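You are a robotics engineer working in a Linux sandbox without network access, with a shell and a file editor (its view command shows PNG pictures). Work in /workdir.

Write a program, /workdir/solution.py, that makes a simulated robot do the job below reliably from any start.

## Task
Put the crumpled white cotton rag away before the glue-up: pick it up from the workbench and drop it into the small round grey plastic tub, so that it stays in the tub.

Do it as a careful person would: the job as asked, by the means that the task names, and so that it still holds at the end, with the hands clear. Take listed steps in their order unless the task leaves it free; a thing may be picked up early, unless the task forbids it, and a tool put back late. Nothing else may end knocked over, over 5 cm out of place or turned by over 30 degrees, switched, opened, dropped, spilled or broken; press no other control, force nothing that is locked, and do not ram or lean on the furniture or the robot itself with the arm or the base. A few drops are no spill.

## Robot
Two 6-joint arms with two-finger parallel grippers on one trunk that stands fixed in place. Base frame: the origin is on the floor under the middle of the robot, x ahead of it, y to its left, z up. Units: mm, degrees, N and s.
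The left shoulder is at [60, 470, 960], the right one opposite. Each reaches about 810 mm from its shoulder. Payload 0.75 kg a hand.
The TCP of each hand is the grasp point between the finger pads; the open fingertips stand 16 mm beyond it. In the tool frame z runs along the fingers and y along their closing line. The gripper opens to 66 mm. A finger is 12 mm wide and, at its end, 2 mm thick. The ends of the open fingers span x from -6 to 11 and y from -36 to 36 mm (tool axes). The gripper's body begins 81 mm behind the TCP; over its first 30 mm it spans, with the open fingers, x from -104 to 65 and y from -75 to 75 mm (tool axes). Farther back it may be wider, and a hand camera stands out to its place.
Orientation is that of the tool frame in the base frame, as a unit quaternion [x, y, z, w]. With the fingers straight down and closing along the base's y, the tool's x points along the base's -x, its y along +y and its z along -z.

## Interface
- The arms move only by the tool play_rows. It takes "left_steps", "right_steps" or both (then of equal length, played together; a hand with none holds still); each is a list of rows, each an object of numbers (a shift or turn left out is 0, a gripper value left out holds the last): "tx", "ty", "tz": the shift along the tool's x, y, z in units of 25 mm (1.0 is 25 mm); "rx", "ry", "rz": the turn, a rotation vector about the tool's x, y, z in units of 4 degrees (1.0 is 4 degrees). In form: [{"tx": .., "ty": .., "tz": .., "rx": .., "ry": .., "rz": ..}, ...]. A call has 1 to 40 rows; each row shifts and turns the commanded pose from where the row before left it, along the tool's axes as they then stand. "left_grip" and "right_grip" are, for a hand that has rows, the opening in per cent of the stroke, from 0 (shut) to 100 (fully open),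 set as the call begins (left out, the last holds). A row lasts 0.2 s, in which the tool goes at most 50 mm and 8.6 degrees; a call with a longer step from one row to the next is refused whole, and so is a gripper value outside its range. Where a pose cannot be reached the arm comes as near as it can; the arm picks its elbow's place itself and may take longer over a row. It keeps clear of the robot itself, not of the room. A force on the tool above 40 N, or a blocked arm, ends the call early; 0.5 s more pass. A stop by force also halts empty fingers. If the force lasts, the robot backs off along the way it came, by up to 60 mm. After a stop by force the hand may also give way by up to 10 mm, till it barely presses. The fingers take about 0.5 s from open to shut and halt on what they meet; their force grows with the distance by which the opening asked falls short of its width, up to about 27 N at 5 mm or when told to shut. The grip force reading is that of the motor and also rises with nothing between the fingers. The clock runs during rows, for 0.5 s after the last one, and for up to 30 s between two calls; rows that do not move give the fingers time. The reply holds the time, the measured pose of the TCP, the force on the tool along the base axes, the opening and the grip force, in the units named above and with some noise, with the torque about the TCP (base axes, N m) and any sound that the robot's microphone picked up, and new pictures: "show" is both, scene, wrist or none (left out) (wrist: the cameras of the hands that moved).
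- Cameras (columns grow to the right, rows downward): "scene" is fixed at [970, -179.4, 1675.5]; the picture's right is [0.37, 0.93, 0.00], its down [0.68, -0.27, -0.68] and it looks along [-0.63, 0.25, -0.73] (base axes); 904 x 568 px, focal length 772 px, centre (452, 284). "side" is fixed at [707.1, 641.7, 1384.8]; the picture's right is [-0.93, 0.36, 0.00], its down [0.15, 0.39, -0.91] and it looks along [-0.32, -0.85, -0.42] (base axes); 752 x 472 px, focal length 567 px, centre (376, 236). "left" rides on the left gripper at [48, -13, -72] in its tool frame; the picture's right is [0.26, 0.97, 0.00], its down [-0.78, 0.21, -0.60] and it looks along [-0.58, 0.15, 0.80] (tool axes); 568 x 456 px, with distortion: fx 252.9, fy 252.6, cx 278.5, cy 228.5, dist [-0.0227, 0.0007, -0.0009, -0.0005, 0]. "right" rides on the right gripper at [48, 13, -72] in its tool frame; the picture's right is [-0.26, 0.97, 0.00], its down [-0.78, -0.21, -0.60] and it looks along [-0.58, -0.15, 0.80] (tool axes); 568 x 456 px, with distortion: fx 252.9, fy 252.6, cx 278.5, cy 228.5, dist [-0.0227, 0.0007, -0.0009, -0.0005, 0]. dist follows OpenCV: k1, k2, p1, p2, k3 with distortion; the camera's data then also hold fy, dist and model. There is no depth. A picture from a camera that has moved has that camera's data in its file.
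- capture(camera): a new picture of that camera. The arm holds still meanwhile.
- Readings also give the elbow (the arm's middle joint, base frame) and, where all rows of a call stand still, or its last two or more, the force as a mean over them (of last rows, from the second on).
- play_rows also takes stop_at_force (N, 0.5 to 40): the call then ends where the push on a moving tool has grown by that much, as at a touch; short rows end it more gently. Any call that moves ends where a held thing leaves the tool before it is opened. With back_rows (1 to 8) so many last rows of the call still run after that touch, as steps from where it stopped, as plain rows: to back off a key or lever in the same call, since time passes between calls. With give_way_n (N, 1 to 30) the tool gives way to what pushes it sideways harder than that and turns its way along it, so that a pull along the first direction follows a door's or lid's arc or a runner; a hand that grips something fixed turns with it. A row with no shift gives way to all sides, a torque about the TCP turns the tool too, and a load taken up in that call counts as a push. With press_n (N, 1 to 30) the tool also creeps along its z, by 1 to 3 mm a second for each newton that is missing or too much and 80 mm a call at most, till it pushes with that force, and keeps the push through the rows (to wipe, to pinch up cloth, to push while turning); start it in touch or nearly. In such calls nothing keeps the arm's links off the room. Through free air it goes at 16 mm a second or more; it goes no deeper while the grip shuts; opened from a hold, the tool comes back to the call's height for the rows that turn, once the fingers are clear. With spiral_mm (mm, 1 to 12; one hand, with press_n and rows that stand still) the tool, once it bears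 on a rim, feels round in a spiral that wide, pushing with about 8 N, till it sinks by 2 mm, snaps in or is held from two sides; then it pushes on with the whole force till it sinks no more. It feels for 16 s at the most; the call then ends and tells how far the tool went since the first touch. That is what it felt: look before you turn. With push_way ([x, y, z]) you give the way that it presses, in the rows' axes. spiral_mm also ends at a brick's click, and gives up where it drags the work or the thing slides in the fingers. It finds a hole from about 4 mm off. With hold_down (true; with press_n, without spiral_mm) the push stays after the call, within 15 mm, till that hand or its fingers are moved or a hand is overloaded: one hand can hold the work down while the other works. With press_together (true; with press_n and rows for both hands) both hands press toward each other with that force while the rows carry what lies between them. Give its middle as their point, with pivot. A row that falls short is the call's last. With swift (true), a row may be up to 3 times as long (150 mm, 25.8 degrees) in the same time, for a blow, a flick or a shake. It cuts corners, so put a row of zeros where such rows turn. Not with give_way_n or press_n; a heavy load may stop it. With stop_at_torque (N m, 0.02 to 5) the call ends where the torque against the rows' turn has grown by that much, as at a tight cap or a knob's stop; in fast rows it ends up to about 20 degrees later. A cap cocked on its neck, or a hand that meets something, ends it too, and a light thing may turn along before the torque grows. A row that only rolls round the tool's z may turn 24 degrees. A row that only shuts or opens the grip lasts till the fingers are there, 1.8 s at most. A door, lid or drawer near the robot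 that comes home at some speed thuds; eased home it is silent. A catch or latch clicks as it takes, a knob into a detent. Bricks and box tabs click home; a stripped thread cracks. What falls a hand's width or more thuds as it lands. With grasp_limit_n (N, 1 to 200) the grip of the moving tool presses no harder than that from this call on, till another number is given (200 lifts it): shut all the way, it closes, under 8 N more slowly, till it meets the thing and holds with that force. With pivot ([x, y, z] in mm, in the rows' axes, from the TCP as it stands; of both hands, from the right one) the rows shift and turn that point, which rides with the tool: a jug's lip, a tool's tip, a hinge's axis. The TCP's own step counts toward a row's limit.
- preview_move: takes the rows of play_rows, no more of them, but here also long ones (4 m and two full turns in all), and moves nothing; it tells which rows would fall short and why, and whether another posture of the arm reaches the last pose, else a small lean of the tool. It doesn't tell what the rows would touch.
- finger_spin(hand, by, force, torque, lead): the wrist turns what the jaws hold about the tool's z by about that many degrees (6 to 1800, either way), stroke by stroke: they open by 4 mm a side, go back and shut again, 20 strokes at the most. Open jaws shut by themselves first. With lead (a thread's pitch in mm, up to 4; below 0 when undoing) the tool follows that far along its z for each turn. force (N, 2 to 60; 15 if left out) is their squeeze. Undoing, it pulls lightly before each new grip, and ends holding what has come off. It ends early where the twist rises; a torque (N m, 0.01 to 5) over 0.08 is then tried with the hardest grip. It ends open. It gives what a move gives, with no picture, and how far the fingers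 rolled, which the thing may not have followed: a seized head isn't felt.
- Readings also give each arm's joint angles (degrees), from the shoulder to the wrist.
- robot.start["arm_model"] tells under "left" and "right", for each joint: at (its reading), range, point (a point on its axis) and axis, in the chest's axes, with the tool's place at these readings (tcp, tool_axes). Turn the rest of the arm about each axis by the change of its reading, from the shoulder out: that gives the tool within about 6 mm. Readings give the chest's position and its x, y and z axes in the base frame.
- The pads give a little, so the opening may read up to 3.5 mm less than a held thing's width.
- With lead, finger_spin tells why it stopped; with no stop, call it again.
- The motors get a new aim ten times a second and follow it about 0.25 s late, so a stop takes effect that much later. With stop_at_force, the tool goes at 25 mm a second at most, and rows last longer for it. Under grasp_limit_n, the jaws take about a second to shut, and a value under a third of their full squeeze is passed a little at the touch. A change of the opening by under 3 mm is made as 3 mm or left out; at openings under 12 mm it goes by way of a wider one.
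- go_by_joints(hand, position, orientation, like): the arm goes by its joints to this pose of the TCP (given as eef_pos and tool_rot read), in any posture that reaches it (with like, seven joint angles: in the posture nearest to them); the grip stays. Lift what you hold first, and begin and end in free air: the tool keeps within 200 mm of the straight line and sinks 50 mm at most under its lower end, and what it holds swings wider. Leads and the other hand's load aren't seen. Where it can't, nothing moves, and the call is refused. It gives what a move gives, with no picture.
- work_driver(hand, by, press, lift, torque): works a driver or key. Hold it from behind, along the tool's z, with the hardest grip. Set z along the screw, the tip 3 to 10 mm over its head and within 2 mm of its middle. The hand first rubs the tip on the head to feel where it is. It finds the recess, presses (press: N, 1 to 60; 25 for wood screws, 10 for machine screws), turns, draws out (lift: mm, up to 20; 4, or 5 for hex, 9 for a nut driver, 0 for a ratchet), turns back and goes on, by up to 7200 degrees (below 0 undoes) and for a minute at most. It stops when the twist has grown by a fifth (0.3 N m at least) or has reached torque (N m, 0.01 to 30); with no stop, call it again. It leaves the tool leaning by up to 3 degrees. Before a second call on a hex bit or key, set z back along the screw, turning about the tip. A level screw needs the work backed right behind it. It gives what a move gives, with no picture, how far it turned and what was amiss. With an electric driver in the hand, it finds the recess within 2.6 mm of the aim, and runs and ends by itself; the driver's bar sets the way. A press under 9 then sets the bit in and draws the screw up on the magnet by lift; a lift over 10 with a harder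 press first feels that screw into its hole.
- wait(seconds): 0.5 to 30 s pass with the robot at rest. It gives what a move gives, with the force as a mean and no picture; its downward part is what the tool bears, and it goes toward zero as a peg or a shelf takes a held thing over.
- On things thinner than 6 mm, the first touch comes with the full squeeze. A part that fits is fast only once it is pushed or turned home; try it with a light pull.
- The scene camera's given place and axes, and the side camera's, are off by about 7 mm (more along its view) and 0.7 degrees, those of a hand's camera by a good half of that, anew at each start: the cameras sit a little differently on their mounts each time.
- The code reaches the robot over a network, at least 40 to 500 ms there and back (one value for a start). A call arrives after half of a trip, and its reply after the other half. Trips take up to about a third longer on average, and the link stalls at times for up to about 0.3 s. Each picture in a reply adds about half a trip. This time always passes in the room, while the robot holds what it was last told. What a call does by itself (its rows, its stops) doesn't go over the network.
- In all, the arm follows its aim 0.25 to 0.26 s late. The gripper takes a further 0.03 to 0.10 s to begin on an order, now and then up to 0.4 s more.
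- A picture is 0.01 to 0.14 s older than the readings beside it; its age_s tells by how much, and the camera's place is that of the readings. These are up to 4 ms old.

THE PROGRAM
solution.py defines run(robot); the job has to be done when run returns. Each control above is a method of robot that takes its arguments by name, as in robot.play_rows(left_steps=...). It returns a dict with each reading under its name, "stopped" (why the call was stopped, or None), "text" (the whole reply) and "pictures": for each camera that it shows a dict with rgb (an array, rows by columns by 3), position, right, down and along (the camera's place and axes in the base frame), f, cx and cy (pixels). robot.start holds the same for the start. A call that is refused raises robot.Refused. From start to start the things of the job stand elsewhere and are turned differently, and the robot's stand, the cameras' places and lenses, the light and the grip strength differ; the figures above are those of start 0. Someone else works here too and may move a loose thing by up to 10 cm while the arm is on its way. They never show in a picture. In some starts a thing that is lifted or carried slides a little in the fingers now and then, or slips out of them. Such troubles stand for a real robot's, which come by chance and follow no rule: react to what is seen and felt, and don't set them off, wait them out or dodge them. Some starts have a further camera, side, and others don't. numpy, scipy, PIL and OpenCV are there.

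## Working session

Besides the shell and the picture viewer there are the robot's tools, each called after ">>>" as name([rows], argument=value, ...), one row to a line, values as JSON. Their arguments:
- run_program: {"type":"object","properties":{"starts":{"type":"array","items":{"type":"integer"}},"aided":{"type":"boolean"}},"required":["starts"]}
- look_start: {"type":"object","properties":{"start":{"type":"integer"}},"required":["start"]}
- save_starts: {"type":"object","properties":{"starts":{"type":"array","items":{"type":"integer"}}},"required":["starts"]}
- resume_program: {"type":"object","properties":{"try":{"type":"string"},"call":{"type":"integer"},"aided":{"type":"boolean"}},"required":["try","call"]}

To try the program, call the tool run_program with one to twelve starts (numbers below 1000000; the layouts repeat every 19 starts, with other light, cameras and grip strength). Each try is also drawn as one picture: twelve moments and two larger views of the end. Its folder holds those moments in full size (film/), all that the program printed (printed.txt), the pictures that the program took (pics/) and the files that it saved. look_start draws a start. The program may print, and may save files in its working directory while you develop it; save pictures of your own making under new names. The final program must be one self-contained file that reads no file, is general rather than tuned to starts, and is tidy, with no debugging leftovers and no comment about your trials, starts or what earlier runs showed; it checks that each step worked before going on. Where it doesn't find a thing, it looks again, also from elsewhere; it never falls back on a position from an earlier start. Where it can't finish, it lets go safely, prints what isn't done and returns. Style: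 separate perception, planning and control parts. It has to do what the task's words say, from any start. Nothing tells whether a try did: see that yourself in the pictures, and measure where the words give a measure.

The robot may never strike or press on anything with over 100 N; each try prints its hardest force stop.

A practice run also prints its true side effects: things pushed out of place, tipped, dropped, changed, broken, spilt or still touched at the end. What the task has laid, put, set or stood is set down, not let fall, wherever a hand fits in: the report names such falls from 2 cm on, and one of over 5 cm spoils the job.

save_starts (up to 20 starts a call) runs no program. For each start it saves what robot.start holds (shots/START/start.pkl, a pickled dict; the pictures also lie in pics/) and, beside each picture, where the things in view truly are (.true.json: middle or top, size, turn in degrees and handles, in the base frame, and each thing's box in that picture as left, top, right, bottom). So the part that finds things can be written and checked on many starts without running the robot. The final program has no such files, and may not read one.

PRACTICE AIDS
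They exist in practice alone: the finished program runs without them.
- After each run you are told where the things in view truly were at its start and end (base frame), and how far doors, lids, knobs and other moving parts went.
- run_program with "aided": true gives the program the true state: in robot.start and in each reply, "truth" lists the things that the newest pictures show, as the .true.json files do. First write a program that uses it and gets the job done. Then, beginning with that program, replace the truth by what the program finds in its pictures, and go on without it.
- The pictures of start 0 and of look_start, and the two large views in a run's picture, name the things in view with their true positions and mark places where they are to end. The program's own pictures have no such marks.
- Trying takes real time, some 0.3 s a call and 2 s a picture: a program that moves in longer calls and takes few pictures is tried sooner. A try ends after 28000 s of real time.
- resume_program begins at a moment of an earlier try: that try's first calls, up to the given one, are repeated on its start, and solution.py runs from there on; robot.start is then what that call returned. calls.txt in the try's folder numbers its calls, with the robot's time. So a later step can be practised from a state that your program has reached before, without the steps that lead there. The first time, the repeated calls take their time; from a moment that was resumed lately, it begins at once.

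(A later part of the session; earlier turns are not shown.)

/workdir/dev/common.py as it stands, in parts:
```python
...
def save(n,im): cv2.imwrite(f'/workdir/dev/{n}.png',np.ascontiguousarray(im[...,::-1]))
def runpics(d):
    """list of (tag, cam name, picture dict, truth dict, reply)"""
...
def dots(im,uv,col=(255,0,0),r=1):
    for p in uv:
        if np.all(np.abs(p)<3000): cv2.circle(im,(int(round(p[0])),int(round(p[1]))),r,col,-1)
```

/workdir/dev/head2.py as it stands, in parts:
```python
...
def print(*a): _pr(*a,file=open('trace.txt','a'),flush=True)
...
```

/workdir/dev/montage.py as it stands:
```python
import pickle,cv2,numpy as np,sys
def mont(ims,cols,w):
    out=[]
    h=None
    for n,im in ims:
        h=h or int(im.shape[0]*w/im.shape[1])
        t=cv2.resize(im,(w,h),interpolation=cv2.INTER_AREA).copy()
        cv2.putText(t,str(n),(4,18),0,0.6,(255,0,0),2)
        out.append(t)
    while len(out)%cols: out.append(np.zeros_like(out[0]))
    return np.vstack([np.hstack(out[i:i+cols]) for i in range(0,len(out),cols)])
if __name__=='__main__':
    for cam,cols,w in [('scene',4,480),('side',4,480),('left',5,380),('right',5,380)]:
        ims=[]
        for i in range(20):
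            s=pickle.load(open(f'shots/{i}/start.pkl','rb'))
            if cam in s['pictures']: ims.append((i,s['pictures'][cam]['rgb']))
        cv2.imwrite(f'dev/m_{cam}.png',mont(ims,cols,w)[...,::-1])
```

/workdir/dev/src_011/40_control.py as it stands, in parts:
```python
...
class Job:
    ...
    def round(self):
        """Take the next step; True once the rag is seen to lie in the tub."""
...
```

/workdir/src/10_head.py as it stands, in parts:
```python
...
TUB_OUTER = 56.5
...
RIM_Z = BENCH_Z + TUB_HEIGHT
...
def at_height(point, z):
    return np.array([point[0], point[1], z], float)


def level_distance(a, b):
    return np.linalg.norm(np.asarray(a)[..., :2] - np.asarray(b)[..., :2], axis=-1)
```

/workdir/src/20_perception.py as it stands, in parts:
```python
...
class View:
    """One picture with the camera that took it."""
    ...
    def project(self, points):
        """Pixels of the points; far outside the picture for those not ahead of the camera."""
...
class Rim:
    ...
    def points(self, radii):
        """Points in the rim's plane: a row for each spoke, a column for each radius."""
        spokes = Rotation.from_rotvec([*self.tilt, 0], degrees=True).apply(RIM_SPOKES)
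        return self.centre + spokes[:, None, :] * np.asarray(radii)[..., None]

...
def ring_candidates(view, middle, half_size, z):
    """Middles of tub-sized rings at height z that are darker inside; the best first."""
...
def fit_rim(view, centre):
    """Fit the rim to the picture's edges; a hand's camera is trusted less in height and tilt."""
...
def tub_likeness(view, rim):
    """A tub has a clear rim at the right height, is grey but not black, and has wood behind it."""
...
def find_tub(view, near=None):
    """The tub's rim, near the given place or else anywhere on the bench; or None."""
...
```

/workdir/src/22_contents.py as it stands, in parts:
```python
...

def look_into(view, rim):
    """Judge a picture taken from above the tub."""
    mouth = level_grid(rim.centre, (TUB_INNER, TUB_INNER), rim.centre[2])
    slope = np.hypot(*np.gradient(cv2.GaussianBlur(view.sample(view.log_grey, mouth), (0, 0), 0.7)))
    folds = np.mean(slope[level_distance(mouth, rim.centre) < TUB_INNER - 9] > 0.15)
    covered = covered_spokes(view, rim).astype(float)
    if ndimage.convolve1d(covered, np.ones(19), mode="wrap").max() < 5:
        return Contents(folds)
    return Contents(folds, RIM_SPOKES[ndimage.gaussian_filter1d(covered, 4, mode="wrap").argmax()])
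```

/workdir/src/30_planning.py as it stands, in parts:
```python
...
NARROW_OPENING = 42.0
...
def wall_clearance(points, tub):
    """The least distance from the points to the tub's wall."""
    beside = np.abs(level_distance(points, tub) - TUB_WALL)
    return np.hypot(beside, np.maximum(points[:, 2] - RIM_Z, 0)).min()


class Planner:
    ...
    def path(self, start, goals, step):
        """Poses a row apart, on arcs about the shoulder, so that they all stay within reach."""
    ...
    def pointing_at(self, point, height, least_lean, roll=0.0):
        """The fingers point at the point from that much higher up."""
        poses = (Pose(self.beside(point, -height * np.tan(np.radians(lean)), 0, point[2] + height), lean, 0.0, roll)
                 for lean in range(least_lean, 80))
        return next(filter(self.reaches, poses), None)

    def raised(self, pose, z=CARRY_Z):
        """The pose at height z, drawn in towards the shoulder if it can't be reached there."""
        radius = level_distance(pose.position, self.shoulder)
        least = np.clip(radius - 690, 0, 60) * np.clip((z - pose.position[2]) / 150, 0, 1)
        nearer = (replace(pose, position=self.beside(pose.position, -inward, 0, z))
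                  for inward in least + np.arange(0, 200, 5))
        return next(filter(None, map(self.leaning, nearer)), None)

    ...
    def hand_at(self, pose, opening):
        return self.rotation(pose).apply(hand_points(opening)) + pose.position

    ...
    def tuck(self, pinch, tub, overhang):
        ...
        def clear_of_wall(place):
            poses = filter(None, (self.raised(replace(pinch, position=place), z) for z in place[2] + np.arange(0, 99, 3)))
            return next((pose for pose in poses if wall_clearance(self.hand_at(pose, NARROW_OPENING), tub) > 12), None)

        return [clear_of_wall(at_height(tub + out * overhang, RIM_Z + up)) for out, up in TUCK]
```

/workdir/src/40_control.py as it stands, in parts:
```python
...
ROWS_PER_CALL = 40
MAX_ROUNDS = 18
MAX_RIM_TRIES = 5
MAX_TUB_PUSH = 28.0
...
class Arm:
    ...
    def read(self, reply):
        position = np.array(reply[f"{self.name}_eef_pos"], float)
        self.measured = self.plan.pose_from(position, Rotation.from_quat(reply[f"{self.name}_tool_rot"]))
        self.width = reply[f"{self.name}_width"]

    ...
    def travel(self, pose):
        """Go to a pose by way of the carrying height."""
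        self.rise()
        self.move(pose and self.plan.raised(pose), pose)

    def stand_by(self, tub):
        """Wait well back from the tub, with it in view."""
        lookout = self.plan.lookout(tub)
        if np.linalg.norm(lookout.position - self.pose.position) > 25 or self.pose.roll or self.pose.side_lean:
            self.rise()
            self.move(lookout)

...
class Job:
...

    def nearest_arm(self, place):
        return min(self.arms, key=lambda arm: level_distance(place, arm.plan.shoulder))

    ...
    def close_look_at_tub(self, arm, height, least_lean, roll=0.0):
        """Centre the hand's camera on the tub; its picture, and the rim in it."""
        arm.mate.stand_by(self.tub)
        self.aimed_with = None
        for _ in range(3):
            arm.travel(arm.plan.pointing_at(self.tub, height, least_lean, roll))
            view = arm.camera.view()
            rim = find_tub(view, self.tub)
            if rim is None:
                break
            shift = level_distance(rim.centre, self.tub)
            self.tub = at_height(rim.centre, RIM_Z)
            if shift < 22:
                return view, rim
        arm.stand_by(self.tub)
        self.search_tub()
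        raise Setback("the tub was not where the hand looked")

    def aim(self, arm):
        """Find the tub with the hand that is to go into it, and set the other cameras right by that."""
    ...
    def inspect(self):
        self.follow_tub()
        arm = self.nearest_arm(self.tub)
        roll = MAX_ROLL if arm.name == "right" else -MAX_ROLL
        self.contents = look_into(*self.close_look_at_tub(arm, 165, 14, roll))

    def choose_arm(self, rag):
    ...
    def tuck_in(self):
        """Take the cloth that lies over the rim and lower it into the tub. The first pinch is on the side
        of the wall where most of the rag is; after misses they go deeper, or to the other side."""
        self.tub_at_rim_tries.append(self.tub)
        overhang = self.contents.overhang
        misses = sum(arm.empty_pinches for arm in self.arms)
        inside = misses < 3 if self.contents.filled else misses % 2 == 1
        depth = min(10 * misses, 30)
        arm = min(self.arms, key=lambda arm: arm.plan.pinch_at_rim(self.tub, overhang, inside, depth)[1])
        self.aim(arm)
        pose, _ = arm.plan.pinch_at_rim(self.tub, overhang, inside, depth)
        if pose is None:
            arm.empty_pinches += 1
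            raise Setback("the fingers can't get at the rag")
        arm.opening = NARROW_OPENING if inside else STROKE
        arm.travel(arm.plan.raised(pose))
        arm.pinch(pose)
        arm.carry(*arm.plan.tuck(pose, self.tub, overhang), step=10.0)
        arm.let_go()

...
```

```bash
cd /workdir; cat dev/harness.py; cat dev/inj_faults.py; ls runs | tail -15; ls runs/022_start47/* | head -100; cat runs/022_start47/printed.txt | cut -c1-200 | head -80
```

```text
# ---- DEV HARNESS
import pickle as _pk, traceback as _tb, sys as _sys, time as _time
_LOG=[]; _TR={}
def _t(*a):
    with open('trace.txt','a') as f: print(*a,file=f,flush=True)
def _who():
    f=_sys._getframe(2); n=[]
    while f:
        if f.f_code.co_name not in ('run','_run','play','move','work','next_step','travel','view','<module>','carry','<listcomp>','<genexpr>','w') and 'self' in f.f_locals and type(f.f_locals['self']).__name__ in('Job','Arm'): n.append(f.f_code.co_name)
        f=f.f_back
    return '/'.join(n[::-1])
def _note(tag,rep):
    for t in rep.get('truth') or []: _TR[t['name']]=t
    _LOG.append((tag,{k:(v if k!='pictures' else {c:{a:b for a,b in p.items() if a!='rgb'} for c,p in v.items()}) for k,v in rep.items()},dict(_TR)))
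def _truth():
    if 'cotton rag' not in _TR or 'duct end cap' not in _TR: return ''
    r=_TR['cotton rag']; t=_TR['duct end cap']['centre']
    return f"TRUE rag {r['centre']} top {r['top_z']} tub {t[:2]} corners {[(round(float(np.hypot(c[0]-t[0],c[1]-t[1]))),int(c[2])) for c in r['own_corners']]}"
class _Proxy:
    def __init__(s,r): s._r=r; s.start=r.start; s.Refused=r.Refused; _note('start',r.start); _t('start',_truth())
    def __getattr__(s,name):
        def w(**kw):
            who=_who(); rep=getattr(s._r,name)(**kw); _note(who,rep)
            if name=='capture': _t('   cap',kw['camera'],who,_truth())
            else:
                h=kw.get('hand') or ('left' if 'left_steps' in kw else 'right'); a=[a for a in _JOB[0].arms if a.name==h][0]
                ex=[l for l in rep['text'].split('\n') if l and not l.startswith(('left_','right_','chest','time','left joints','right joints','stopped'))]
                f=_sys._getframe(1); c=f.f_locals['poses'][-1]; R=a.plan.rotation(c); st=np.linalg.norm(c.position-R.apply([0,0,200])-a.plan.shoulder)
                ex=[l for l in ex if not l.startswith('stops so far')]
                _t(h[0],len(kw[h+'_steps']),who,'t',rep['time'],'cmd',np.round(c.position),'err',np.round(np.array(rep[h+'_eef_pos'])-c.position),'ang',[round(float(x)) for x in (c.lean,c.side_lean,c.roll)],'st',round(st),'F',np.round(rep[h+'_wrist_force']),'w',rep[h+'_width'],rep['stopped'] or '',ex or '')
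            return rep
        return w
_JOB=[None]
_init=Job.__init__
def _ji(self,robot): _JOB[0]=self; _init(self,robot)
Job.__init__=_ji
def _wrap(name,fmt):
    f=globals()[name]
    def g(*a,**k):
        r=f(*a,**k); _t('      ',name,a[0].name,'->',fmt(r) if r is not None else None); return r
    globals()[name]=g
_wrap('find_tub',lambda r:f"{r.centre.round()} tilt {r.tilt.round(1)} seen {r.seen.mean():.2f}")
_wrap('find_rags',lambda rs:[f"{r.centre.round()} area {len(r.cells)*4} score {r.score:.2f}" for r in rs[:3]])
_wrap('look_into',str)
_si=Setback.__init__
def _sb(self,*a): _t('!! SETBACK',*a); Exception.__init__(self,*a)
Setback.__init__=_sb
_run=run
def run(robot):
    rng=np.random.default_rng(int(abs(robot.start['pictures']['scene']['position'][0])*10))
    if '_inject' in globals(): _inject(robot,rng)
    try: _run(_Proxy(robot))
    except Exception: _t(_tb.format_exc()); raise
    finally: _pk.dump(_LOG,open('log.pkl','wb'))
_FAULT={995.5:'drop_mid',1044.8:'drop_over',975.0:'empty',1033.2:'force',667.2:'relay',787.9:'noside',1069.2:'hopeless',376.2:'drop_near',636.3:'noside+drop_mid',656.2:'relay',818.5:'drop_rim',903.4:'drop_rim',934.2:'relay',1324.1:'drop_over',1058.9:'drop_rim',712.6:'drop_over',788.6:'drop_rim',987.1:'drop_near',917.3:'drop_over',669.5:'drop_rim'}
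def _inject(robot,rng):
    x=robot.start['pictures']['scene']['position'][0]
    kind=([v for k,v in _FAULT.items() if abs(k-x)<0.15]+['none'])[0]; _t('INJECT',kind)
    n=[0]; put=Job.put_in_tub
    def secret_drop(arm):
        arm.robot._r.play_rows(**{arm.name+'_steps':[{}]*3,arm.name+'_grip':60})
        arm.robot._r.play_rows(**{arm.name+'_steps':[{}]*3,arm.name+'_grip':0})
    if 'noside' in kind: robot.start['pictures'].pop('side')
    if 'drop' in kind:
        def p(self,arm):
            n[0]+=1
            if n[0]==1:
                arm.rise(); way=arm.plan.way_into(self.tub); a=arm.pose.position; b=way[0].position; d=np.linalg.norm((a-b)[:2])
                back={'drop_mid':d*0.65,'drop_over':0,'drop_near':95,'drop_rim':45}[kind.split('+')[-1]]
                arm.move(arm.plan.leaning(replace(way[0],position=b+(a-b)*back/d)))
                secret_drop(arm)
            return put(self,arm)
        Job.put_in_tub=p
    if kind in('empty','force'):
        pinch=Arm.pinch
        def q(self,pose):
            n[0]+=1
            if n[0]==1: pose=self.plan.leaning(replace(pose,position=pose.position+(UP*70 if kind=='empty' else -UP*75)))
            return pinch(self,pose)
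        Arm.pinch=q
    if kind=='relay':
        way=Planner.way_into
        Planner.way_into=lambda self,tub: None if self.shoulder[1]>0 else way(self,tub)
    if kind=='hopeless':
        def p(self,arm): arm.rise(); raise Hopeless('injected')
        Job.put_in_tub=p
021_start177
021_start196
021_start82
022_start196
022_start215
022_start234
022_start253
022_start272
022_start47
022_start51
022_start52
022_start53
022_start56
022_start58
022_start82
runs/022_start47/calls.txt
runs/022_start47/film.png
runs/022_start47/log.pkl
runs/022_start47/printed.txt
runs/022_start47/solution.py
runs/022_start47/trace.txt

runs/022_start47/film:
00_0s.png
01_15s.png
02_36s.png
03_70s.png
04_91s.png
05_103s.png
06_128s.png
07_141s.png
08_167s.png
09_222s.png
10_249s.png
11_275s.png

runs/022_start47/pics:
000_left.json
000_left.png
000_right.json
000_right.png
000_scene.json
000_scene.png
000_side.json
000_side.png
001_scene.json
001_scene.png
002_scene.json
002_scene.png
006_left.json
006_left.png
007_scene.json
007_scene.png
008_side.json
008_side.png
009_right.json
009_right.png
013_scene.json
013_scene.png
014_left.json
014_left.png
029_scene.json
029_scene.png
033_right.json
033_right.png
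037_left.json
037_left.png
041_left.json
041_left.png
042_scene.json
042_scene.png
043_side.json
043_side.png
044_right.json
044_right.png
057_scene.json
057_scene.png
060_left.json
060_left.png
063_scene.json
063_scene.png
064_side.json
064_side.png
065_scene.json
065_scene.png
068_left.json
068_left.png
071_scene.json
071_scene.png
072_side.json
072_side.png
073_scene.json
073_scene.png
076_left.json
076_left.png
079_scene.json
079_scene.png
080_side.json
080_side.png
081_scene.json
081_scene.png
083_left.json
083_left.png
086_scene.json
086_scene.png
087_side.json
087_side.png
088_scene.json
088_scene.png
090_left.json
090_left.png
093_scene.json
093_scene.png
094_side.json
094_side.png
Setback: the rag slipped out.
Setback: the fingers came up empty.
Setback: the tub was not where the hand looked.
Setback: the tub was not where the hand looked.
Setback: the tub was not where the hand looked.
Setback: the tub was not where the hand looked.
Setback: the tub was not where the hand looked.
Setback: the tub was not where the hand looked.
Setback: the tub was not where the hand looked.
The rag lies in the tub.
```

```bash
cd /workdir/dev; ls; cat t_in.py; cat sumry.py; cat v_run.py
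```

```text
a.png
b.png
build.sh
common.py
exp1.py
feat.pkl
feat2.pkl
hang.py
harness.py
head.py
head2.py
inj_faults.py
inj_offset.py
inj_slip.py
m_left.png
m_right.png
m_scene.png
m_side.png
mk_set.py
mk_set2.py
montage.py
rims.pkl
set2.pkl
set_in.pkl
set_in_old.pkl
src_011
src_015
src_018
stats.py
sumry.py
t_dbg.py
t_edge.py
t_feat.py
t_feat2.py
t_feat3.py
t_feat4.py
t_in.py
t_plan.py
t_plan2.py
t_rag.py
t_rag2.py
t_set.py
t_set2.py
t_set3.py
t_set4.py
t_set5.py
t_set6.py
t_set7.py
t_set8.py
t_tub.py
t_v.py
v_rag.py
v_run.py
v_set.py
v_set2.py
v_top.py
v_unw.py
from common import *
exec(''.join(open(f).read() for f in sorted(glob.glob('/workdir/src/[12]*.py'))))
ims=[]
pats=[a for a in sys.argv[1:] if a[0]!='-']; N=int(([a for a in sys.argv[1:] if a[0]=='-'] or ['-5'])[0][1:])
for d in sorted(sum([glob.glob('/workdir/runs/'+p) for p in pats],[])):
    P=[x for x in runpics(d) if x[0].startswith('inspect/close') and 'duct end cap' in x[3]]
    for tag,c,p,tr,rep in P[-N:]:
        v=View(c,p); t=np.array(tr['duct end cap']['centre']); rim=find_tub(v,t)
        if rim is None: continue
        k=look_into(v,rim)
        im=cv2.resize(p['rgb'],None,fx=1.5,fy=1.5)
        uv=v.project(rim.points([TUB_OUTER+14]))*1.5+.25
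        dots(im,uv[covered_spokes(v,rim),0],(255,0,0),2)
        q=(v.project(rim.centre)*1.5).astype(int); im=np.pad(im,((200,200),(200,200),(0,0)))[q[1]+50:q[1]+350,q[0]+50:q[0]+350]
        ims.append((d.split('start')[1]+' %.2f %s'%(k.folds,'OVER' if k.overhang is not None else ''),im))
save('a',mont(ims[:24],6,300))
from common import *
import re
for d in sorted(sum([glob.glob('/workdir/runs/'+p) for p in sys.argv[1:]],[])):
    T=open(d+'/trace.txt').read().split('\n')
    F=max([np.linalg.norm([float(x) for x in re.search(r'F \[(.*?)\]',l).group(1).split()]) for l in T if ' F [' in l])
    def fmt(l):
        m=re.search(r'rag \[(.*?)\] top (\S+) tub \[(.*?)\] corners (.*)',l)
        if not m: return ''
        r=np.array(eval(m.group(1))); t=np.array(eval(m.group(3)))
        return f"tub {t.astype(int)} d {np.hypot(*(r[:2]-t)):.0f} z {r[2]:.0f} top {m.group(2)} far corner {max(eval(m.group(4)))}"
    print(d.split('/')[-1],'F %.0f'%F,[l for l in T if l.startswith('INJ')])
    last=''
    for l in T:
        if ' cap ' in l: last=l
        if 'look_into' in l:
            f=float(re.search(r'folds=np.float64\((.*?)\)',l).group(1)); o=re.search(r'array\(\[(.*?)\]',l)
            print('     ',fmt(last),'folds %.2f'%f,'OVER %d'%np.degrees(np.arctan2(*eval(o.group(1))[1::-1])) if o else '')
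        if 'tuck_in/pinch/grip' in l:
            m=re.search(r'cmd \[(.*?)\].*ang (\[.*?\]).* w (\S+)',l); c=np.array([float(x) for x in m.group(1).split()]); t=re.search(r'tub \[(.*?)\]',last)
            print('         pinch',l[0],'r %.0f z %.0f'%(np.hypot(*(c[:2]-eval(t.group(1)))) if t else -1,c[2]-965),m.group(2),'w',m.group(3))
        if l.startswith('!!'): print('        ',l[:90])
from common import *
# v_run.py dir filter... : crops about the tub
ims=[]
d='/workdir/runs/'+sys.argv[1]
for tag,c,p,tr,rep in runpics(d):
    if not any(f in tag+':'+c for f in sys.argv[2:]): continue
    im=p['rgb']
    if c in('scene','side') and 'duct end cap' in tr:
        q=proj(p,np.array(tr['duct end cap']['centre'])+[0,0,50]).astype(int); im=np.pad(im,((300,300),(300,300),(0,0)))[q[1]+300-152:q[1]+300+152,q[0]+300-190:q[0]+300+190]
    ims.append((os.path.basename(p['file'])[:-4]+' '+tag[-22:],cv2.resize(im,(568,456))))
save('a',mont(ims[:12],4,450))
```

```bash
cd /workdir/dev; cat > t_half.py <<'EOF'
from common import *
exec(''.join(open(f).read() for f in sorted(glob.glob('/workdir/src/[12]*.py'))))
ims=[]
d='/workdir/runs/022_start47'
P=[x for x in runpics(d) if x[0].startswith('inspect/close') and x[1] in('left','right') and 'duct end cap' in x[3]]
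for tag,c,p,tr,rep in P:
    v=View(c,p); t=at_height(tr['duct end cap']['centre'],RIM_Z)
    rims=[fit_rim(v,ce) for h in (-20,-10,0,10,20) for ce in ring_candidates(v,t,(130,130),RIM_Z+h)[:2]]
    rims.sort(key=lambda r:-tub_likeness(v,r))
    print(os.path.basename(p['file']),[(round(tub_likeness(v,r),2),round(r.seen.mean(),2),(r.centre-t).round().tolist()) for r in rims[:4]])
    im=p['rgb'].copy()
    if rims: dots(im,v.project(rims[0].points([TUB_OUTER]))[:,0],(255,0,0),1)
    ims.append((os.path.basename(p['file']),im))
save('a',mont(ims[:12],4,450))
EOF
python3 t_half.py
```

```text
033_right.png [(np.float64(0.64), np.float32(0.68), [-3.0, 8.0, 1.0]), (np.float64(0.64), np.float32(0.68), [-3.0, 8.0, 1.0]), (np.float64(0.62), np.float32(0.66), [-5.0, 8.0, 8.0]), (np.float64(0.62), np.float32(0.66), [-5.0, 8.0, 9.0])]
060_left.png [(np.float64(0.46), np.float32(0.52), [-0.0, 17.0, 4.0]), (np.float64(0.42), np.float32(0.49), [-1.0, 17.0, 4.0]), (np.float64(0.39), np.float32(0.45), [-3.0, 12.0, -2.0]), (np.float64(0.38), np.float32(0.42), [-8.0, 12.0, 4.0])]
068_left.png [(np.float64(0.44), np.float32(0.51), [-2.0, 19.0, 7.0]), (np.float64(0.44), np.float32(0.5), [-3.0, 11.0, -3.0]), (np.float64(0.42), np.float32(0.49), [-2.0, 19.0, 4.0]), (np.float64(0.34), np.float32(0.38), [9.0, -8.0, 8.0])]
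076_left.png [(np.float64(0.46), np.float32(0.49), [2.0, -6.0, 9.0]), (np.float64(0.45), np.float32(0.54), [-3.0, 18.0, 14.0]), (np.float64(0.44), np.float32(0.51), [-4.0, 19.0, 10.0]), (np.float64(0.44), np.float32(0.51), [-3.0, 11.0, -6.0])]
083_left.png [(np.float64(0.47), np.float32(0.55), [-4.0, 18.0, 14.0]), (np.float64(0.46), np.float32(0.5), [2.0, -7.0, 8.0]), (np.float64(0.46), np.float32(0.54), [-4.0, 18.0, 14.0]), (np.float64(0.43), np.float32(0.49), [-3.0, 12.0, -3.0])]
090_left.png [(np.float64(0.47), np.float32(0.55), [-3.0, 17.0, 14.0]), (np.float64(0.46), np.float32(0.55), [-3.0, 18.0, 14.0]), (np.float64(0.45), np.float32(0.48), [6.0, -6.0, 1.0]), (np.float64(0.45), np.float32(0.49), [2.0, -4.0, 11.0])]
097_left.png [(np.float64(0.44), np.float32(0.52), [-3.0, 19.0, 14.0]), (np.float64(0.43), np.float32(0.55), [4.0, -19.0, -23.0]), (np.float64(0.42), np.float32(0.5), [-3.0, 19.0, 12.0]), (np.float64(0.4), np.float32(0.43), [7.0, -8.0, -3.0])]
104_left.png [(np.float64(0.49), np.float32(0.53), [2.0, -7.0, 9.0]), (np.float64(0.46), np.float32(0.55), [-2.0, 16.0, 13.0]), (np.float64(0.42), np.float32(0.5), [-3.0, 18.0, 13.0]), (np.float64(0.42), np.float32(0.44), [6.0, -7.0, 1.0])]
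112_left.png [(np.float64(0.52), np.float32(0.56), [2.0, -7.0, 8.0]), (np.float64(0.52), np.float32(0.56), [2.0, -7.0, 8.0]), (np.float64(0.45), np.float32(0.56), [4.0, -19.0, -21.0]), (np.float64(0.41), np.float32(0.48), [-0.0, 16.0, 12.0])]
114_left.png [(np.float64(0.67), np.float32(0.7), [0.0, -7.0, 9.0]), (np.float64(0.65), np.float32(0.68), [5.0, -10.0, 5.0]), (np.float64(0.65), np.float32(0.68), [0.0, -5.0, 11.0]), (np.float64(0.65), np.float32(0.67), [0.0, -5.0, 11.0])]
137_right.png [(np.float64(0.75), np.float32(0.81), [-2.0, 7.0, -4.0]), (np.float64(0.75), np.float32(0.81), [-2.0, 7.0, -4.0]), (np.float64(0.75), np.float32(0.81), [-2.0, 7.0, -4.0]), (np.float64(0.75), np.float32(0.79), [-5.0, 7.0, 5.0])]
159_left.png [(np.float64(0.98), np.float32(1.0), [3.0, -3.0, 3.0]), (np.float64(0.98), np.float32(1.0), [3.0, -3.0, 4.0]), (np.float64(0.98), np.float32(1.0), [3.0, -3.0, 4.0]), (np.float64(0.94), np.float32(0.96), [1.0, -2.0, 12.0])]
```

View /workdir/dev/a.png

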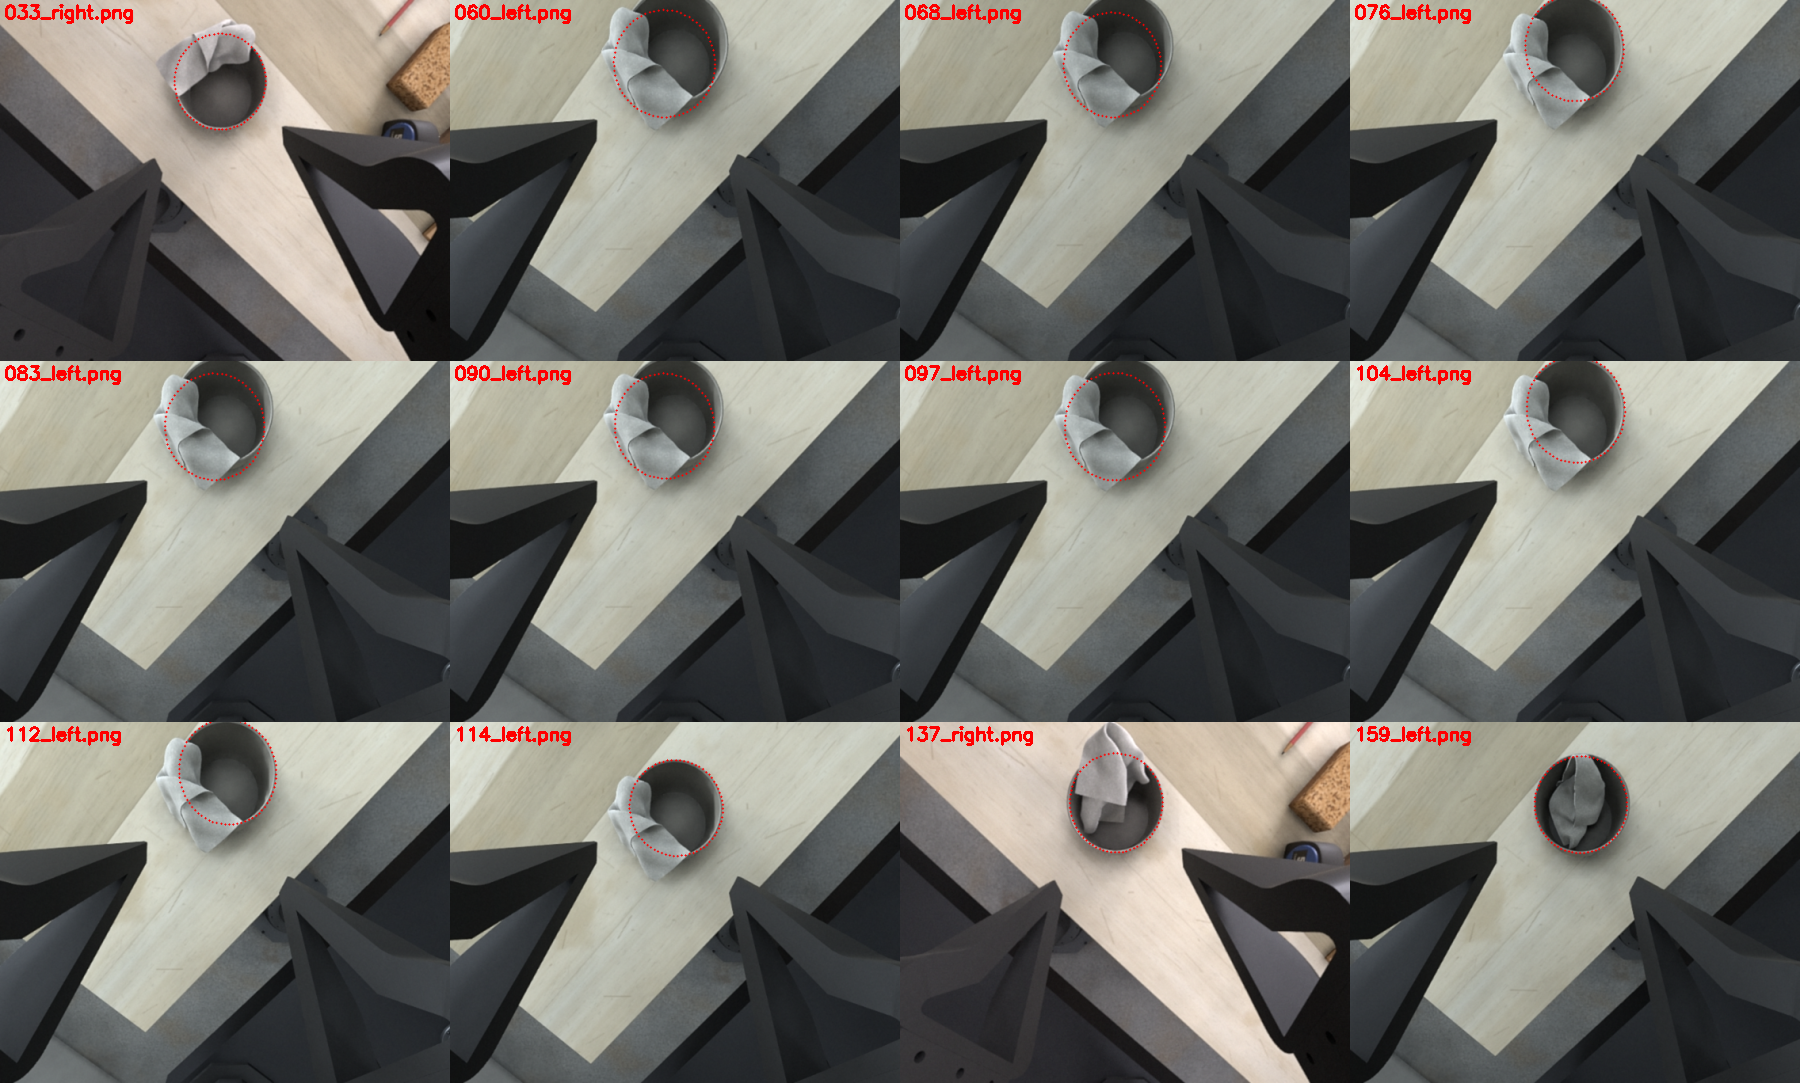

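```bash
cd /workdir; cp -r src dev/src_022; python3 - <<'EOF'
import re
def sub(f,a,b):
    s=open(f).read(); assert s.count(a)==1,(f,a,s.count(a)); open(f,'w').write(s.replace(a,b))
c='src/40_control.py'
sub(c,'''        """Centre the hand's camera on the tub; its picture, and the rim in it."""
        arm.mate.stand_by(self.tub)
        self.aimed_with = None
        for _ in range(3):
            arm.travel(arm.plan.pointing_at(self.tub, height, least_lean, roll))
            view = arm.camera.view()
            rim = find_tub(view, self.tub)
            if rim is None:
                break
            shift = level_distance(rim.centre, self.tub)
            self.tub = at_height(rim.centre, RIM_Z)
            if shift < 22:
                return view, rim
''','''        """Centre the hand's camera on the tub; its picture, and the rim in it.
        If the tub doesn't show, the hand takes a wider look from higher up."""
        arm.mate.stand_by(self.tub)
        self.aimed_with = None
        higher = 0
        for _ in range(4):
            arm.travel(arm.plan.pointing_at(self.tub, height + higher, least_lean, roll))
            view = arm.camera.view()
            rim = find_tub(view, self.tub)
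            if rim:
                shift = level_distance(rim.centre, self.tub)
                self.tub = at_height(rim.centre, RIM_Z)
                if shift < 22 and not higher:
                    return view, rim
            elif higher:
                break
            higher = 0 if rim else 60
''')
sub(c,'MAX_ROUNDS = 18\nMAX_RIM_TRIES = 5','MAX_ROUNDS = 22\nMAX_RIM_TRIES = 7')
sub(c,'''        self.contents = look_into(*self.close_look_at_tub(arm, 165, 14, roll))
''','''        missed_flap = self.contents.overhang is not None and self.misses() > 0
        self.contents = look_into(*self.close_look_at_tub(arm, 165, 14, roll), missed_flap)
''')
sub(c,'''        misses = sum(arm.empty_pinches for arm in self.arms)
''','''        misses = self.misses()
''')
sub(c,'''    def nearest_arm(self, place):''','''    def misses(self):
        return sum(arm.empty_pinches for arm in self.arms)

    def nearest_arm(self, place):''')
sub('src/22_contents.py','''def look_into(view, rim):
    """Judge a picture taken from above the tub."""''','''def look_into(view, rim, flap_expected=False):
    """Judge a picture taken from above the tub."""''')
sub('src/22_contents.py','''mode="wrap").max() < 5:''','''mode="wrap").max() < (3 if flap_expected else 5):''')
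sub('src/30_planning.py','''            poses = filter(None, (self.raised(replace(pinch, position=place), z) for z in place[2] + np.arange(0, 99, 3)))
            return next((pose for pose in poses if wall_clearance(self.hand_at(pose, NARROW_OPENING), tub) > 12), None)
''','''            poses = (self.raised(replace(pinch, position=place), z) for z in place[2] + np.arange(0, 99, 3))
            return next((pose for pose in poses
                         if pose and wall_clearance(self.hand_at(pose, NARROW_OPENING), tub) > 12), None)
''')
EOF
awk 'length>120{print FILENAME": "FNR": "length}' src/*.py; dev/build.sh dev inj_faults.py
```

```text
built dev inj_faults.py
```

>>> run_program(starts=[47,52,53,56,58,82,40,41,43,46], aided=true)

```text
start 47: the program ran to its end; ended at 96 s after 51 calls; force stops 0; side effects: none; picture: runs/023_start47/film.png
truly, at the start (base frame, mm): cotton rag middle [734.0, 167.0, 910.0], its own corners [[817.0, 148.0, 901.0], [710.0, 105.0, 901.0], [675.0, 112.0, 903.0], [701.0, 203.0, 901.0]], 44% lying open; duct end cap middle [508.0, -5.0, 933.0], turned 105.0 degrees
truly, at the end (base frame, mm): cotton rag middle [504.0, -11.0, 919.0], its own corners [[460.0, -34.0, 907.0], [484.0, -35.0, 905.0], [464.0, -14.0, 915.0], [500.0, 6.0, 909.0]], 24% lying open; duct end cap middle [504.0, -15.0, 933.0], turned 106.0 degrees
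Setback: the rag slipped out.
The rag lies in the tub.

start 52: the program ran to its end; ended at 143 s after 69 calls; force stops 0; side effects: none; picture: runs/023_start52/film.png
truly, at the start (base frame, mm): cotton rag middle [684.0, 167.0, 910.0], its own corners [[767.0, 148.0, 901.0], [660.0, 106.0, 901.0], [625.0, 113.0, 903.0], [651.0, 203.0, 901.0]], 44% lying open; duct end cap middle [397.0, -52.0, 933.0], turned -160.0 degrees; glue brush middle [600.0, -570.0, 993.0], turned 179.0 degrees; beech tenon middle [588.0, -456.0, 906.0], turned -46.0 degrees; beech tenon middle [588.0, -496.0, 906.0], turned 12.0 degrees; beech tenon middle [588.0, -423.0, 906.0], turned 93.0 degrees; beech tenon middle [588.0, -529.0, 906.0], turned -27.0 degrees; brush tin middle [600.0, -590.0, 945.0], turned -180.0 degrees; tape measure middle [600.0, -250.0, 933.0], turned -140.0 degrees
truly, at the end (base frame, mm): cotton rag middle [399.0, -66.0, 926.0], its own corners [[418.0, -99.0, 918.0], [391.0, -78.0, 907.0], [405.0, -33.0, 905.0], [381.0, -52.0, 922.0]], 23% lying open; duct end cap middle [398.0, -52.0, 933.0], turned -160.0 degrees; glue brush middle [600.0, -570.0, 993.0], turned 179.0 degrees; beech tenon middle [588.0, -456.0, 906.0], turned -46.0 degrees; beech tenon middle [588.0, -496.0, 906.0], turned 12.0 degrees; beech tenon middle [588.0, -423.0, 906.0], turned 93.0 degrees; beech tenon middle [588.0, -529.0, 906.0], turned -27.0 degrees; brush tin middle [600.0, -590.0, 945.0], turned -180.0 degrees; tape measure middle [600.0, -250.0, 933.0], turned -140.0 degrees
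Setback: the rag slipped out.
The rag lies in the tub.

start 53: the program ran to its end; ended at 342 s after 156 calls; force stops 0; side effects: none; picture: runs/023_start53/film.png
truly, at the start (base frame, mm): cotton rag middle [684.0, 167.0, 910.0], its own corners [[767.0, 148.0, 901.0], [660.0, 106.0, 901.0], [625.0, 113.0, 903.0], [651.0, 203.0, 901.0]], 44% lying open; duct end cap middle [446.0, -104.0, 933.0], turned 50.0 degrees; tape measure middle [600.0, -250.0, 933.0], turned -140.0 degrees
truly, at the end (base frame, mm): cotton rag middle [452.0, -76.0, 929.0], its own corners [[486.0, -117.0, 905.0], [451.0, -84.0, 919.0], [411.0, -78.0, 905.0], [488.0, -72.0, 907.0]], 21% lying open; duct end cap middle [445.0, -93.0, 933.0], turned 41.0 degrees; tape measure middle [600.0, -250.0, 933.0], turned -140.0 degrees
Setback: the rag slipped out.
Setback: the fingers came up empty.
Setback: the fingers came up empty.
Setback: the fingers came up empty.
Setback: the fingers came up empty.
The rag lies in the tub.

start 56: the program ran to its end; ended at 179 s after 90 calls; force stops 0; side effects: none; picture: runs/023_start56/film.png
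truly, at the start (base frame, mm): cotton rag middle [684.0, 117.0, 910.0], its own corners [[767.0, 98.0, 901.0], [660.0, 55.0, 901.0], [625.0, 62.0, 903.0], [651.0, 153.0, 901.0]], 44% lying open; duct end cap middle [487.0, 39.0, 933.0], turned 38.0 degrees; tape measure middle [600.0, -300.0, 933.0], turned -140.0 degrees
truly, at the end (base frame, mm): cotton rag middle [492.0, 39.0, 922.0], its own corners [[530.0, 36.0, 907.0], [500.0, -9.0, 905.0], [497.0, -11.0, 905.0], [476.0, 58.0, 907.0]], 25% lying open; duct end cap middle [486.0, 31.0, 933.0], turned 36.0 degrees; tape measure middle [600.0, -300.0, 933.0], turned -140.0 degrees
Setback: the rag slipped out.
The rag lies in the tub.

start 58: the program ran to its end; ended at 130 s after 73 calls; force stops 0; side effects: none; picture: runs/023_start58/film.png
truly, at the start (base frame, mm): cotton rag middle [734.0, 167.0, 910.0], its own corners [[817.0, 148.0, 901.0], [710.0, 105.0, 901.0], [675.0, 112.0, 903.0], [701.0, 203.0, 901.0]], 44% lying open; duct end cap middle [513.0, -15.0, 933.0], turned -80.0 degrees
truly, at the end (base frame, mm): cotton rag middle [515.0, 66.0, 921.0], its own corners [[562.0, 16.0, 910.0], [517.0, 48.0, 922.0], [497.0, 24.0, 912.0], [525.0, 97.0, 951.0]], 28% lying open; duct end cap middle [531.0, 56.0, 933.0], turned -75.0 degrees
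Setback: the rag slipped out.
Setback: the fingers came up empty.
Setback: the fingers came up empty.
The rag lies in the tub.

start 82: the program ran to its end; ended at 62 s after 30 calls; force stops 0; side effects: none; picture: runs/023_start82/film.png
truly, at the start (base frame, mm): cotton rag middle [684.0, 67.0, 910.0], its own corners [[767.0, 48.0, 901.0], [660.0, 6.0, 901.0], [625.0, 13.0, 903.0], [651.0, 103.0, 901.0]], 44% lying open; duct end cap middle [583.0, -62.0, 933.0], turned -98.0 degrees
truly, at the end (base frame, mm): cotton rag middle [592.0, -57.0, 920.0], its own corners [[582.0, -113.0, 913.0], [560.0, -80.0, 906.0], [588.0, -107.0, 906.0], [591.0, -12.0, 909.0]], 21% lying open; duct end cap middle [583.0, -62.0, 933.0], turned -98.0 degrees
The rag lies in the tub.

start 40: the program ran to its end; ended at 105 s after 57 calls; force stops 0; side effects: none; picture: runs/023_start40/film.png
truly, at the start (base frame, mm): cotton rag middle [684.0, 117.0, 910.0], its own corners [[767.0, 98.0, 901.0], [660.0, 55.0, 901.0], [625.0, 62.0, 903.0], [651.0, 153.0, 901.0]], 44% lying open; duct end cap middle [450.0, -104.0, 933.0], turned 178.0 degrees; tape measure middle [600.0, -300.0, 933.0], turned -140.0 degrees
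truly, at the end (base frame, mm): cotton rag middle [452.0, -106.0, 921.0], its own corners [[445.0, -144.0, 905.0], [405.0, -121.0, 905.0], [399.0, -106.0, 912.0], [453.0, -63.0, 905.0]], 27% lying open; duct end cap middle [450.0, -104.0, 933.0], turned 178.0 degrees; tape measure middle [600.0, -300.0, 933.0], turned -140.0 degrees
Setback: the rag slipped out.
The rag lies in the tub.

start 41: the program ran to its end; ended at 233 s after 115 calls; force stops 0; side effects: none; picture: runs/023_start41/film.png
truly, at the start (base frame, mm): cotton rag middle [684.0, 117.0, 910.0], its own corners [[767.0, 98.0, 901.0], [660.0, 56.0, 901.0], [625.0, 63.0, 903.0], [651.0, 153.0, 901.0]], 44% lying open; duct end cap middle [515.0, -73.0, 933.0], turned 174.0 degrees; tape measure middle [600.0, -300.0, 933.0], turned -140.0 degrees
truly, at the end (base frame, mm): cotton rag middle [490.0, -67.0, 928.0], its own corners [[546.0, -80.0, 931.0], [454.0, -115.0, 937.0], [461.0, -122.0, 920.0], [469.0, -36.0, 957.0]], 28% lying open; duct end cap middle [495.0, -82.0, 933.0], turned 171.0 degrees; tape measure middle [600.0, -300.0, 933.0], turned -140.0 degrees
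Setback: the rag slipped out.
Setback: the fingers came up empty.
Setback: the fingers came up empty.
Setback: the fingers came up empty.
Setback: the fingers came up empty.
The rag lies in the tub.

start 43: the program ran to its end; ended at 58 s after 29 calls; force stops 0; side effects: none; picture: runs/023_start43/film.png
truly, at the start (base frame, mm): cotton rag middle [734.0, 167.0, 910.0], its own corners [[817.0, 148.0, 901.0], [710.0, 106.0, 901.0], [675.0, 113.0, 903.0], [701.0, 203.0, 901.0]], 44% lying open; duct end cap middle [503.0, -101.0, 933.0], turned -118.0 degrees
truly, at the end (base frame, mm): cotton rag middle [497.0, -94.0, 928.0], its own corners [[546.0, -128.0, 916.0], [456.0, -93.0, 906.0], [466.0, -132.0, 906.0], [475.0, -140.0, 905.0]], 26% lying open; duct end cap middle [503.0, -101.0, 933.0], turned -118.0 degrees
Setback: the rag slipped out.
The rag lies in the tub.

start 46: the program ran to its end; ended at 63 s after 29 calls; force stops 0; side effects: none; picture: runs/023_start46/film.png
truly, at the start (base frame, mm): cotton rag middle [684.0, 117.0, 910.0], its own corners [[767.0, 98.0, 901.0], [660.0, 56.0, 901.0], [625.0, 63.0, 903.0], [651.0, 153.0, 901.0]], 44% lying open; duct end cap middle [469.0, -97.0, 933.0], turned -160.0 degrees; tape measure middle [600.0, -300.0, 933.0], turned -140.0 degrees
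truly, at the end (base frame, mm): cotton rag middle [473.0, -92.0, 920.0], its own corners [[470.0, -143.0, 905.0], [430.0, -120.0, 906.0], [419.0, -105.0, 914.0], [467.0, -46.0, 914.0]], 29% lying open; duct end cap middle [469.0, -97.0, 933.0], turned -160.0 degrees; tape measure middle [600.0, -300.0, 933.0], turned -140.0 degrees
The rag lies in the tub.
```

```bash
cd /workdir/dev; python3 sumry.py '023_start58' '023_start41' '023_start53'; grep -n "TRUE" ../runs/023_start58/trace.txt | cut -c1-140 | head -24; python3 t_in.py '023*' -1
```

```text
023_start41 F 30 ['INJECT drop_over']
         !! SETBACK the rag slipped out
      tub [515 -73] d 23 z 945 top 985.0 far corner (79, 974) folds 0.12 OVER 169
         pinch r r 95 z -6 [1, 0, 60] w 0.0
         !! SETBACK the fingers came up empty
      tub [515 -73] d 23 z 945 top 985.0 far corner (79, 974) folds 0.12 OVER 169
         pinch r r 4 z -26 [15, 4, -135] w 0.0
         !! SETBACK the fingers came up empty
      tub [513 -76] d 21 z 937 top 986.0 far corner (56, 972) folds 0.12 OVER 160
         pinch r r 66 z -26 [13, 0, 60] w 0.0
         !! SETBACK the fingers came up empty
      tub [514 -76] d 21 z 937 top 984.0 far corner (57, 972) folds 0.14 OVER 164
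         pinch r r 13 z -46 [13, -13, -120] w 0.0
         !! SETBACK the fingers came up empty
      tub [495 -82] d 16 z 928 top 971.0 far corner (53, 957) folds 0.20 
023_start53 F 28 ['INJECT drop_rim']
         !! SETBACK the rag slipped out
      tub [ 446 -104] d 50 z 937 top 975.0 far corner (95, 904) folds 0.07 OVER 85
         pinch l r 66 z -6 [31, 0, 45] w 2.1
      tub [ 445 -105] d 33 z 939 top 974.0 far corner (80, 901) folds 0.13 OVER -30
         pinch r r 72 z -6 [10, 0, -105] w 0.0
         !! SETBACK the fingers came up empty
      tub [ 445 -105] d 32 z 939 top 974.0 far corner (79, 901) folds 0.13 OVER -65
         pinch r r 15 z -26 [1, 0, 105] w 0.0
         !! SETBACK the fingers came up empty
      tub [ 445 -105] d 34 z 935 top 970.0 far corner (77, 901) folds 0.07 OVER -94
         pinch r r 70 z -26 [7, 0, -45] w 0.0
         !! SETBACK the fingers came up empty
      tub [ 443 -102] d 35 z 935 top 971.0 far corner (79, 901) folds 0.08 OVER -94
         pinch r r 3 z -46 [1, 0, 135] w 0.0
         !! SETBACK the fingers came up empty
      tub [ 451 -102] d 34 z 935 top 970.0 far corner (77, 901) folds 0.08 OVER -100
         pinch r r 68 z -36 [13, 0, -45] w 2.5
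      tub [445 -93] d 18 z 929 top 965.0 far corner (48, 907) folds 0.28 
023_start58 F 31 ['INJECT drop_rim']
         !! SETBACK the rag slipped out
      tub [552  46] d 23 z 932 top 992.0 far corner (71, 979) folds 0.14 OVER 144
         pinch l r 74 z -6 [13, 0, 0] w 0.0
         !! SETBACK the fingers came up empty
      tub [552  46] d 23 z 932 top 992.0 far corner (71, 978) folds 0.19 OVER -155
         pinch l r 21 z -20 [27, 15, 120] w 0.0
         !! SETBACK the fingers came up empty
      tub [531  56] d 19 z 921 top 963.0 far corner (51, 910) folds 0.18 
2:start TRUE rag [734.0, 167.0, 910.0] top 939.0 tub [513.0, -15.0] corners [(345, 901), (231, 901), (206, 903), (288, 901)]
3:   cap scene search_tub/views_from_everywhere TRUE rag [734.0, 167.0, 910.0] top 939.0 tub [513.0, -15.0] corners [(345, 901), (231, 901),
5:   cap scene search_rag/views_from_everywhere TRUE rag [734.0, 167.0, 910.0] top 939.0 tub [513.0, -15.0] corners [(345, 901), (231, 901),
10:   cap left pick_from_bench/aim/close_look_at_tub TRUE rag [734.0, 167.0, 910.0] top 939.0 tub [528.0, 9.0] corners [(321, 901), (206, 90
12:   cap scene pick_from_bench/aim TRUE rag [734.0, 167.0, 910.0] top 939.0 tub [552.0, 46.0] corners [(284, 901), (169, 901), (140, 903), 
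14:   cap side pick_from_bench/aim TRUE rag [734.0, 167.0, 910.0] top 939.0 tub [552.0, 46.0] corners [(284, 901), (169, 901), (140, 903), (
16:   cap right pick_from_bench/aim TRUE rag [734.0, 167.0, 910.0] top 939.0 tub [552.0, 46.0] corners [(284, 901), (169, 901), (140, 903), 
20:   cap scene pick_from_bench/close_look_at_rag/follow_tub TRUE rag [734.0, 167.0, 910.0] top 939.0 tub [552.0, 46.0] corners [(284, 901),
22:   cap left pick_from_bench/close_look_at_rag TRUE rag [734.0, 167.0, 910.0] top 939.0 tub [552.0, 46.0] corners [(284, 901), (169, 901),
27:   cap scene pick_from_bench/close_look_at_rag/follow_tub TRUE rag [734.0, 167.0, 910.0] top 939.0 tub [552.0, 46.0] corners [(284, 901),
29:   cap left pick_from_bench/close_look_at_rag TRUE rag [734.0, 167.0, 910.0] top 939.0 tub [552.0, 46.0] corners [(284, 901), (169, 901),
42:   cap scene inspect/follow_tub TRUE rag [530.0, 54.0, 932.0] top 992.0 tub [552.0, 46.0] corners [(50, 909), (54, 967), (71, 979), (53, 
46:   cap right inspect/close_look_at_tub TRUE rag [530.0, 54.0, 932.0] top 992.0 tub [552.0, 46.0] corners [(50, 909), (54, 967), (71, 979)
49:   cap right inspect/close_look_at_tub TRUE rag [530.0, 54.0, 932.0] top 992.0 tub [552.0, 46.0] corners [(50, 909), (54, 967), (71, 979)
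52:   cap right inspect/close_look_at_tub TRUE rag [530.0, 54.0, 932.0] top 992.0 tub [552.0, 46.0] corners [(50, 909), (54, 967), (71, 979)
57:   cap left tuck_in/aim/close_look_at_tub TRUE rag [530.0, 54.0, 932.0] top 992.0 tub [552.0, 46.0] corners [(50, 909), (54, 967), (71, 9
59:   cap scene tuck_in/aim TRUE rag [530.0, 54.0, 932.0] top 992.0 tub [552.0, 46.0] corners [(50, 909), (54, 967), (71, 979), (53, 952)]
61:   cap side tuck_in/aim TRUE rag [530.0, 54.0, 932.0] top 992.0 tub [552.0, 46.0] corners [(50, 909), (54, 967), (71, 979), (53, 952)]
63:   cap right tuck_in/aim TRUE rag [530.0, 54.0, 932.0] top 992.0 tub [552.0, 46.0] corners [(50, 909), (54, 967), (71, 979), (53, 952)]
74:   cap scene inspect/follow_tub TRUE rag [530.0, 54.0, 932.0] top 992.0 tub [552.0, 46.0] corners [(50, 909), (54, 966), (71, 978), (52, 
77:   cap left inspect/close_look_at_tub TRUE rag [530.0, 54.0, 932.0] top 992.0 tub [552.0, 46.0] corners [(50, 909), (54, 966), (71, 978),
81:   cap left tuck_in/aim/close_look_at_tub TRUE rag [530.0, 54.0, 932.0] top 992.0 tub [552.0, 46.0] corners [(50, 909), (54, 966), (71, 9
83:   cap scene tuck_in/aim TRUE rag [530.0, 54.0, 932.0] top 992.0 tub [552.0, 46.0] corners [(50, 909), (54, 966), (71, 978), (52, 952)]
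85:   cap side tuck_in/aim TRUE rag [530.0, 54.0, 932.0] top 992.0 tub [552.0, 46.0] corners [(50, 909), (54, 966), (71, 978), (52, 952)]
```

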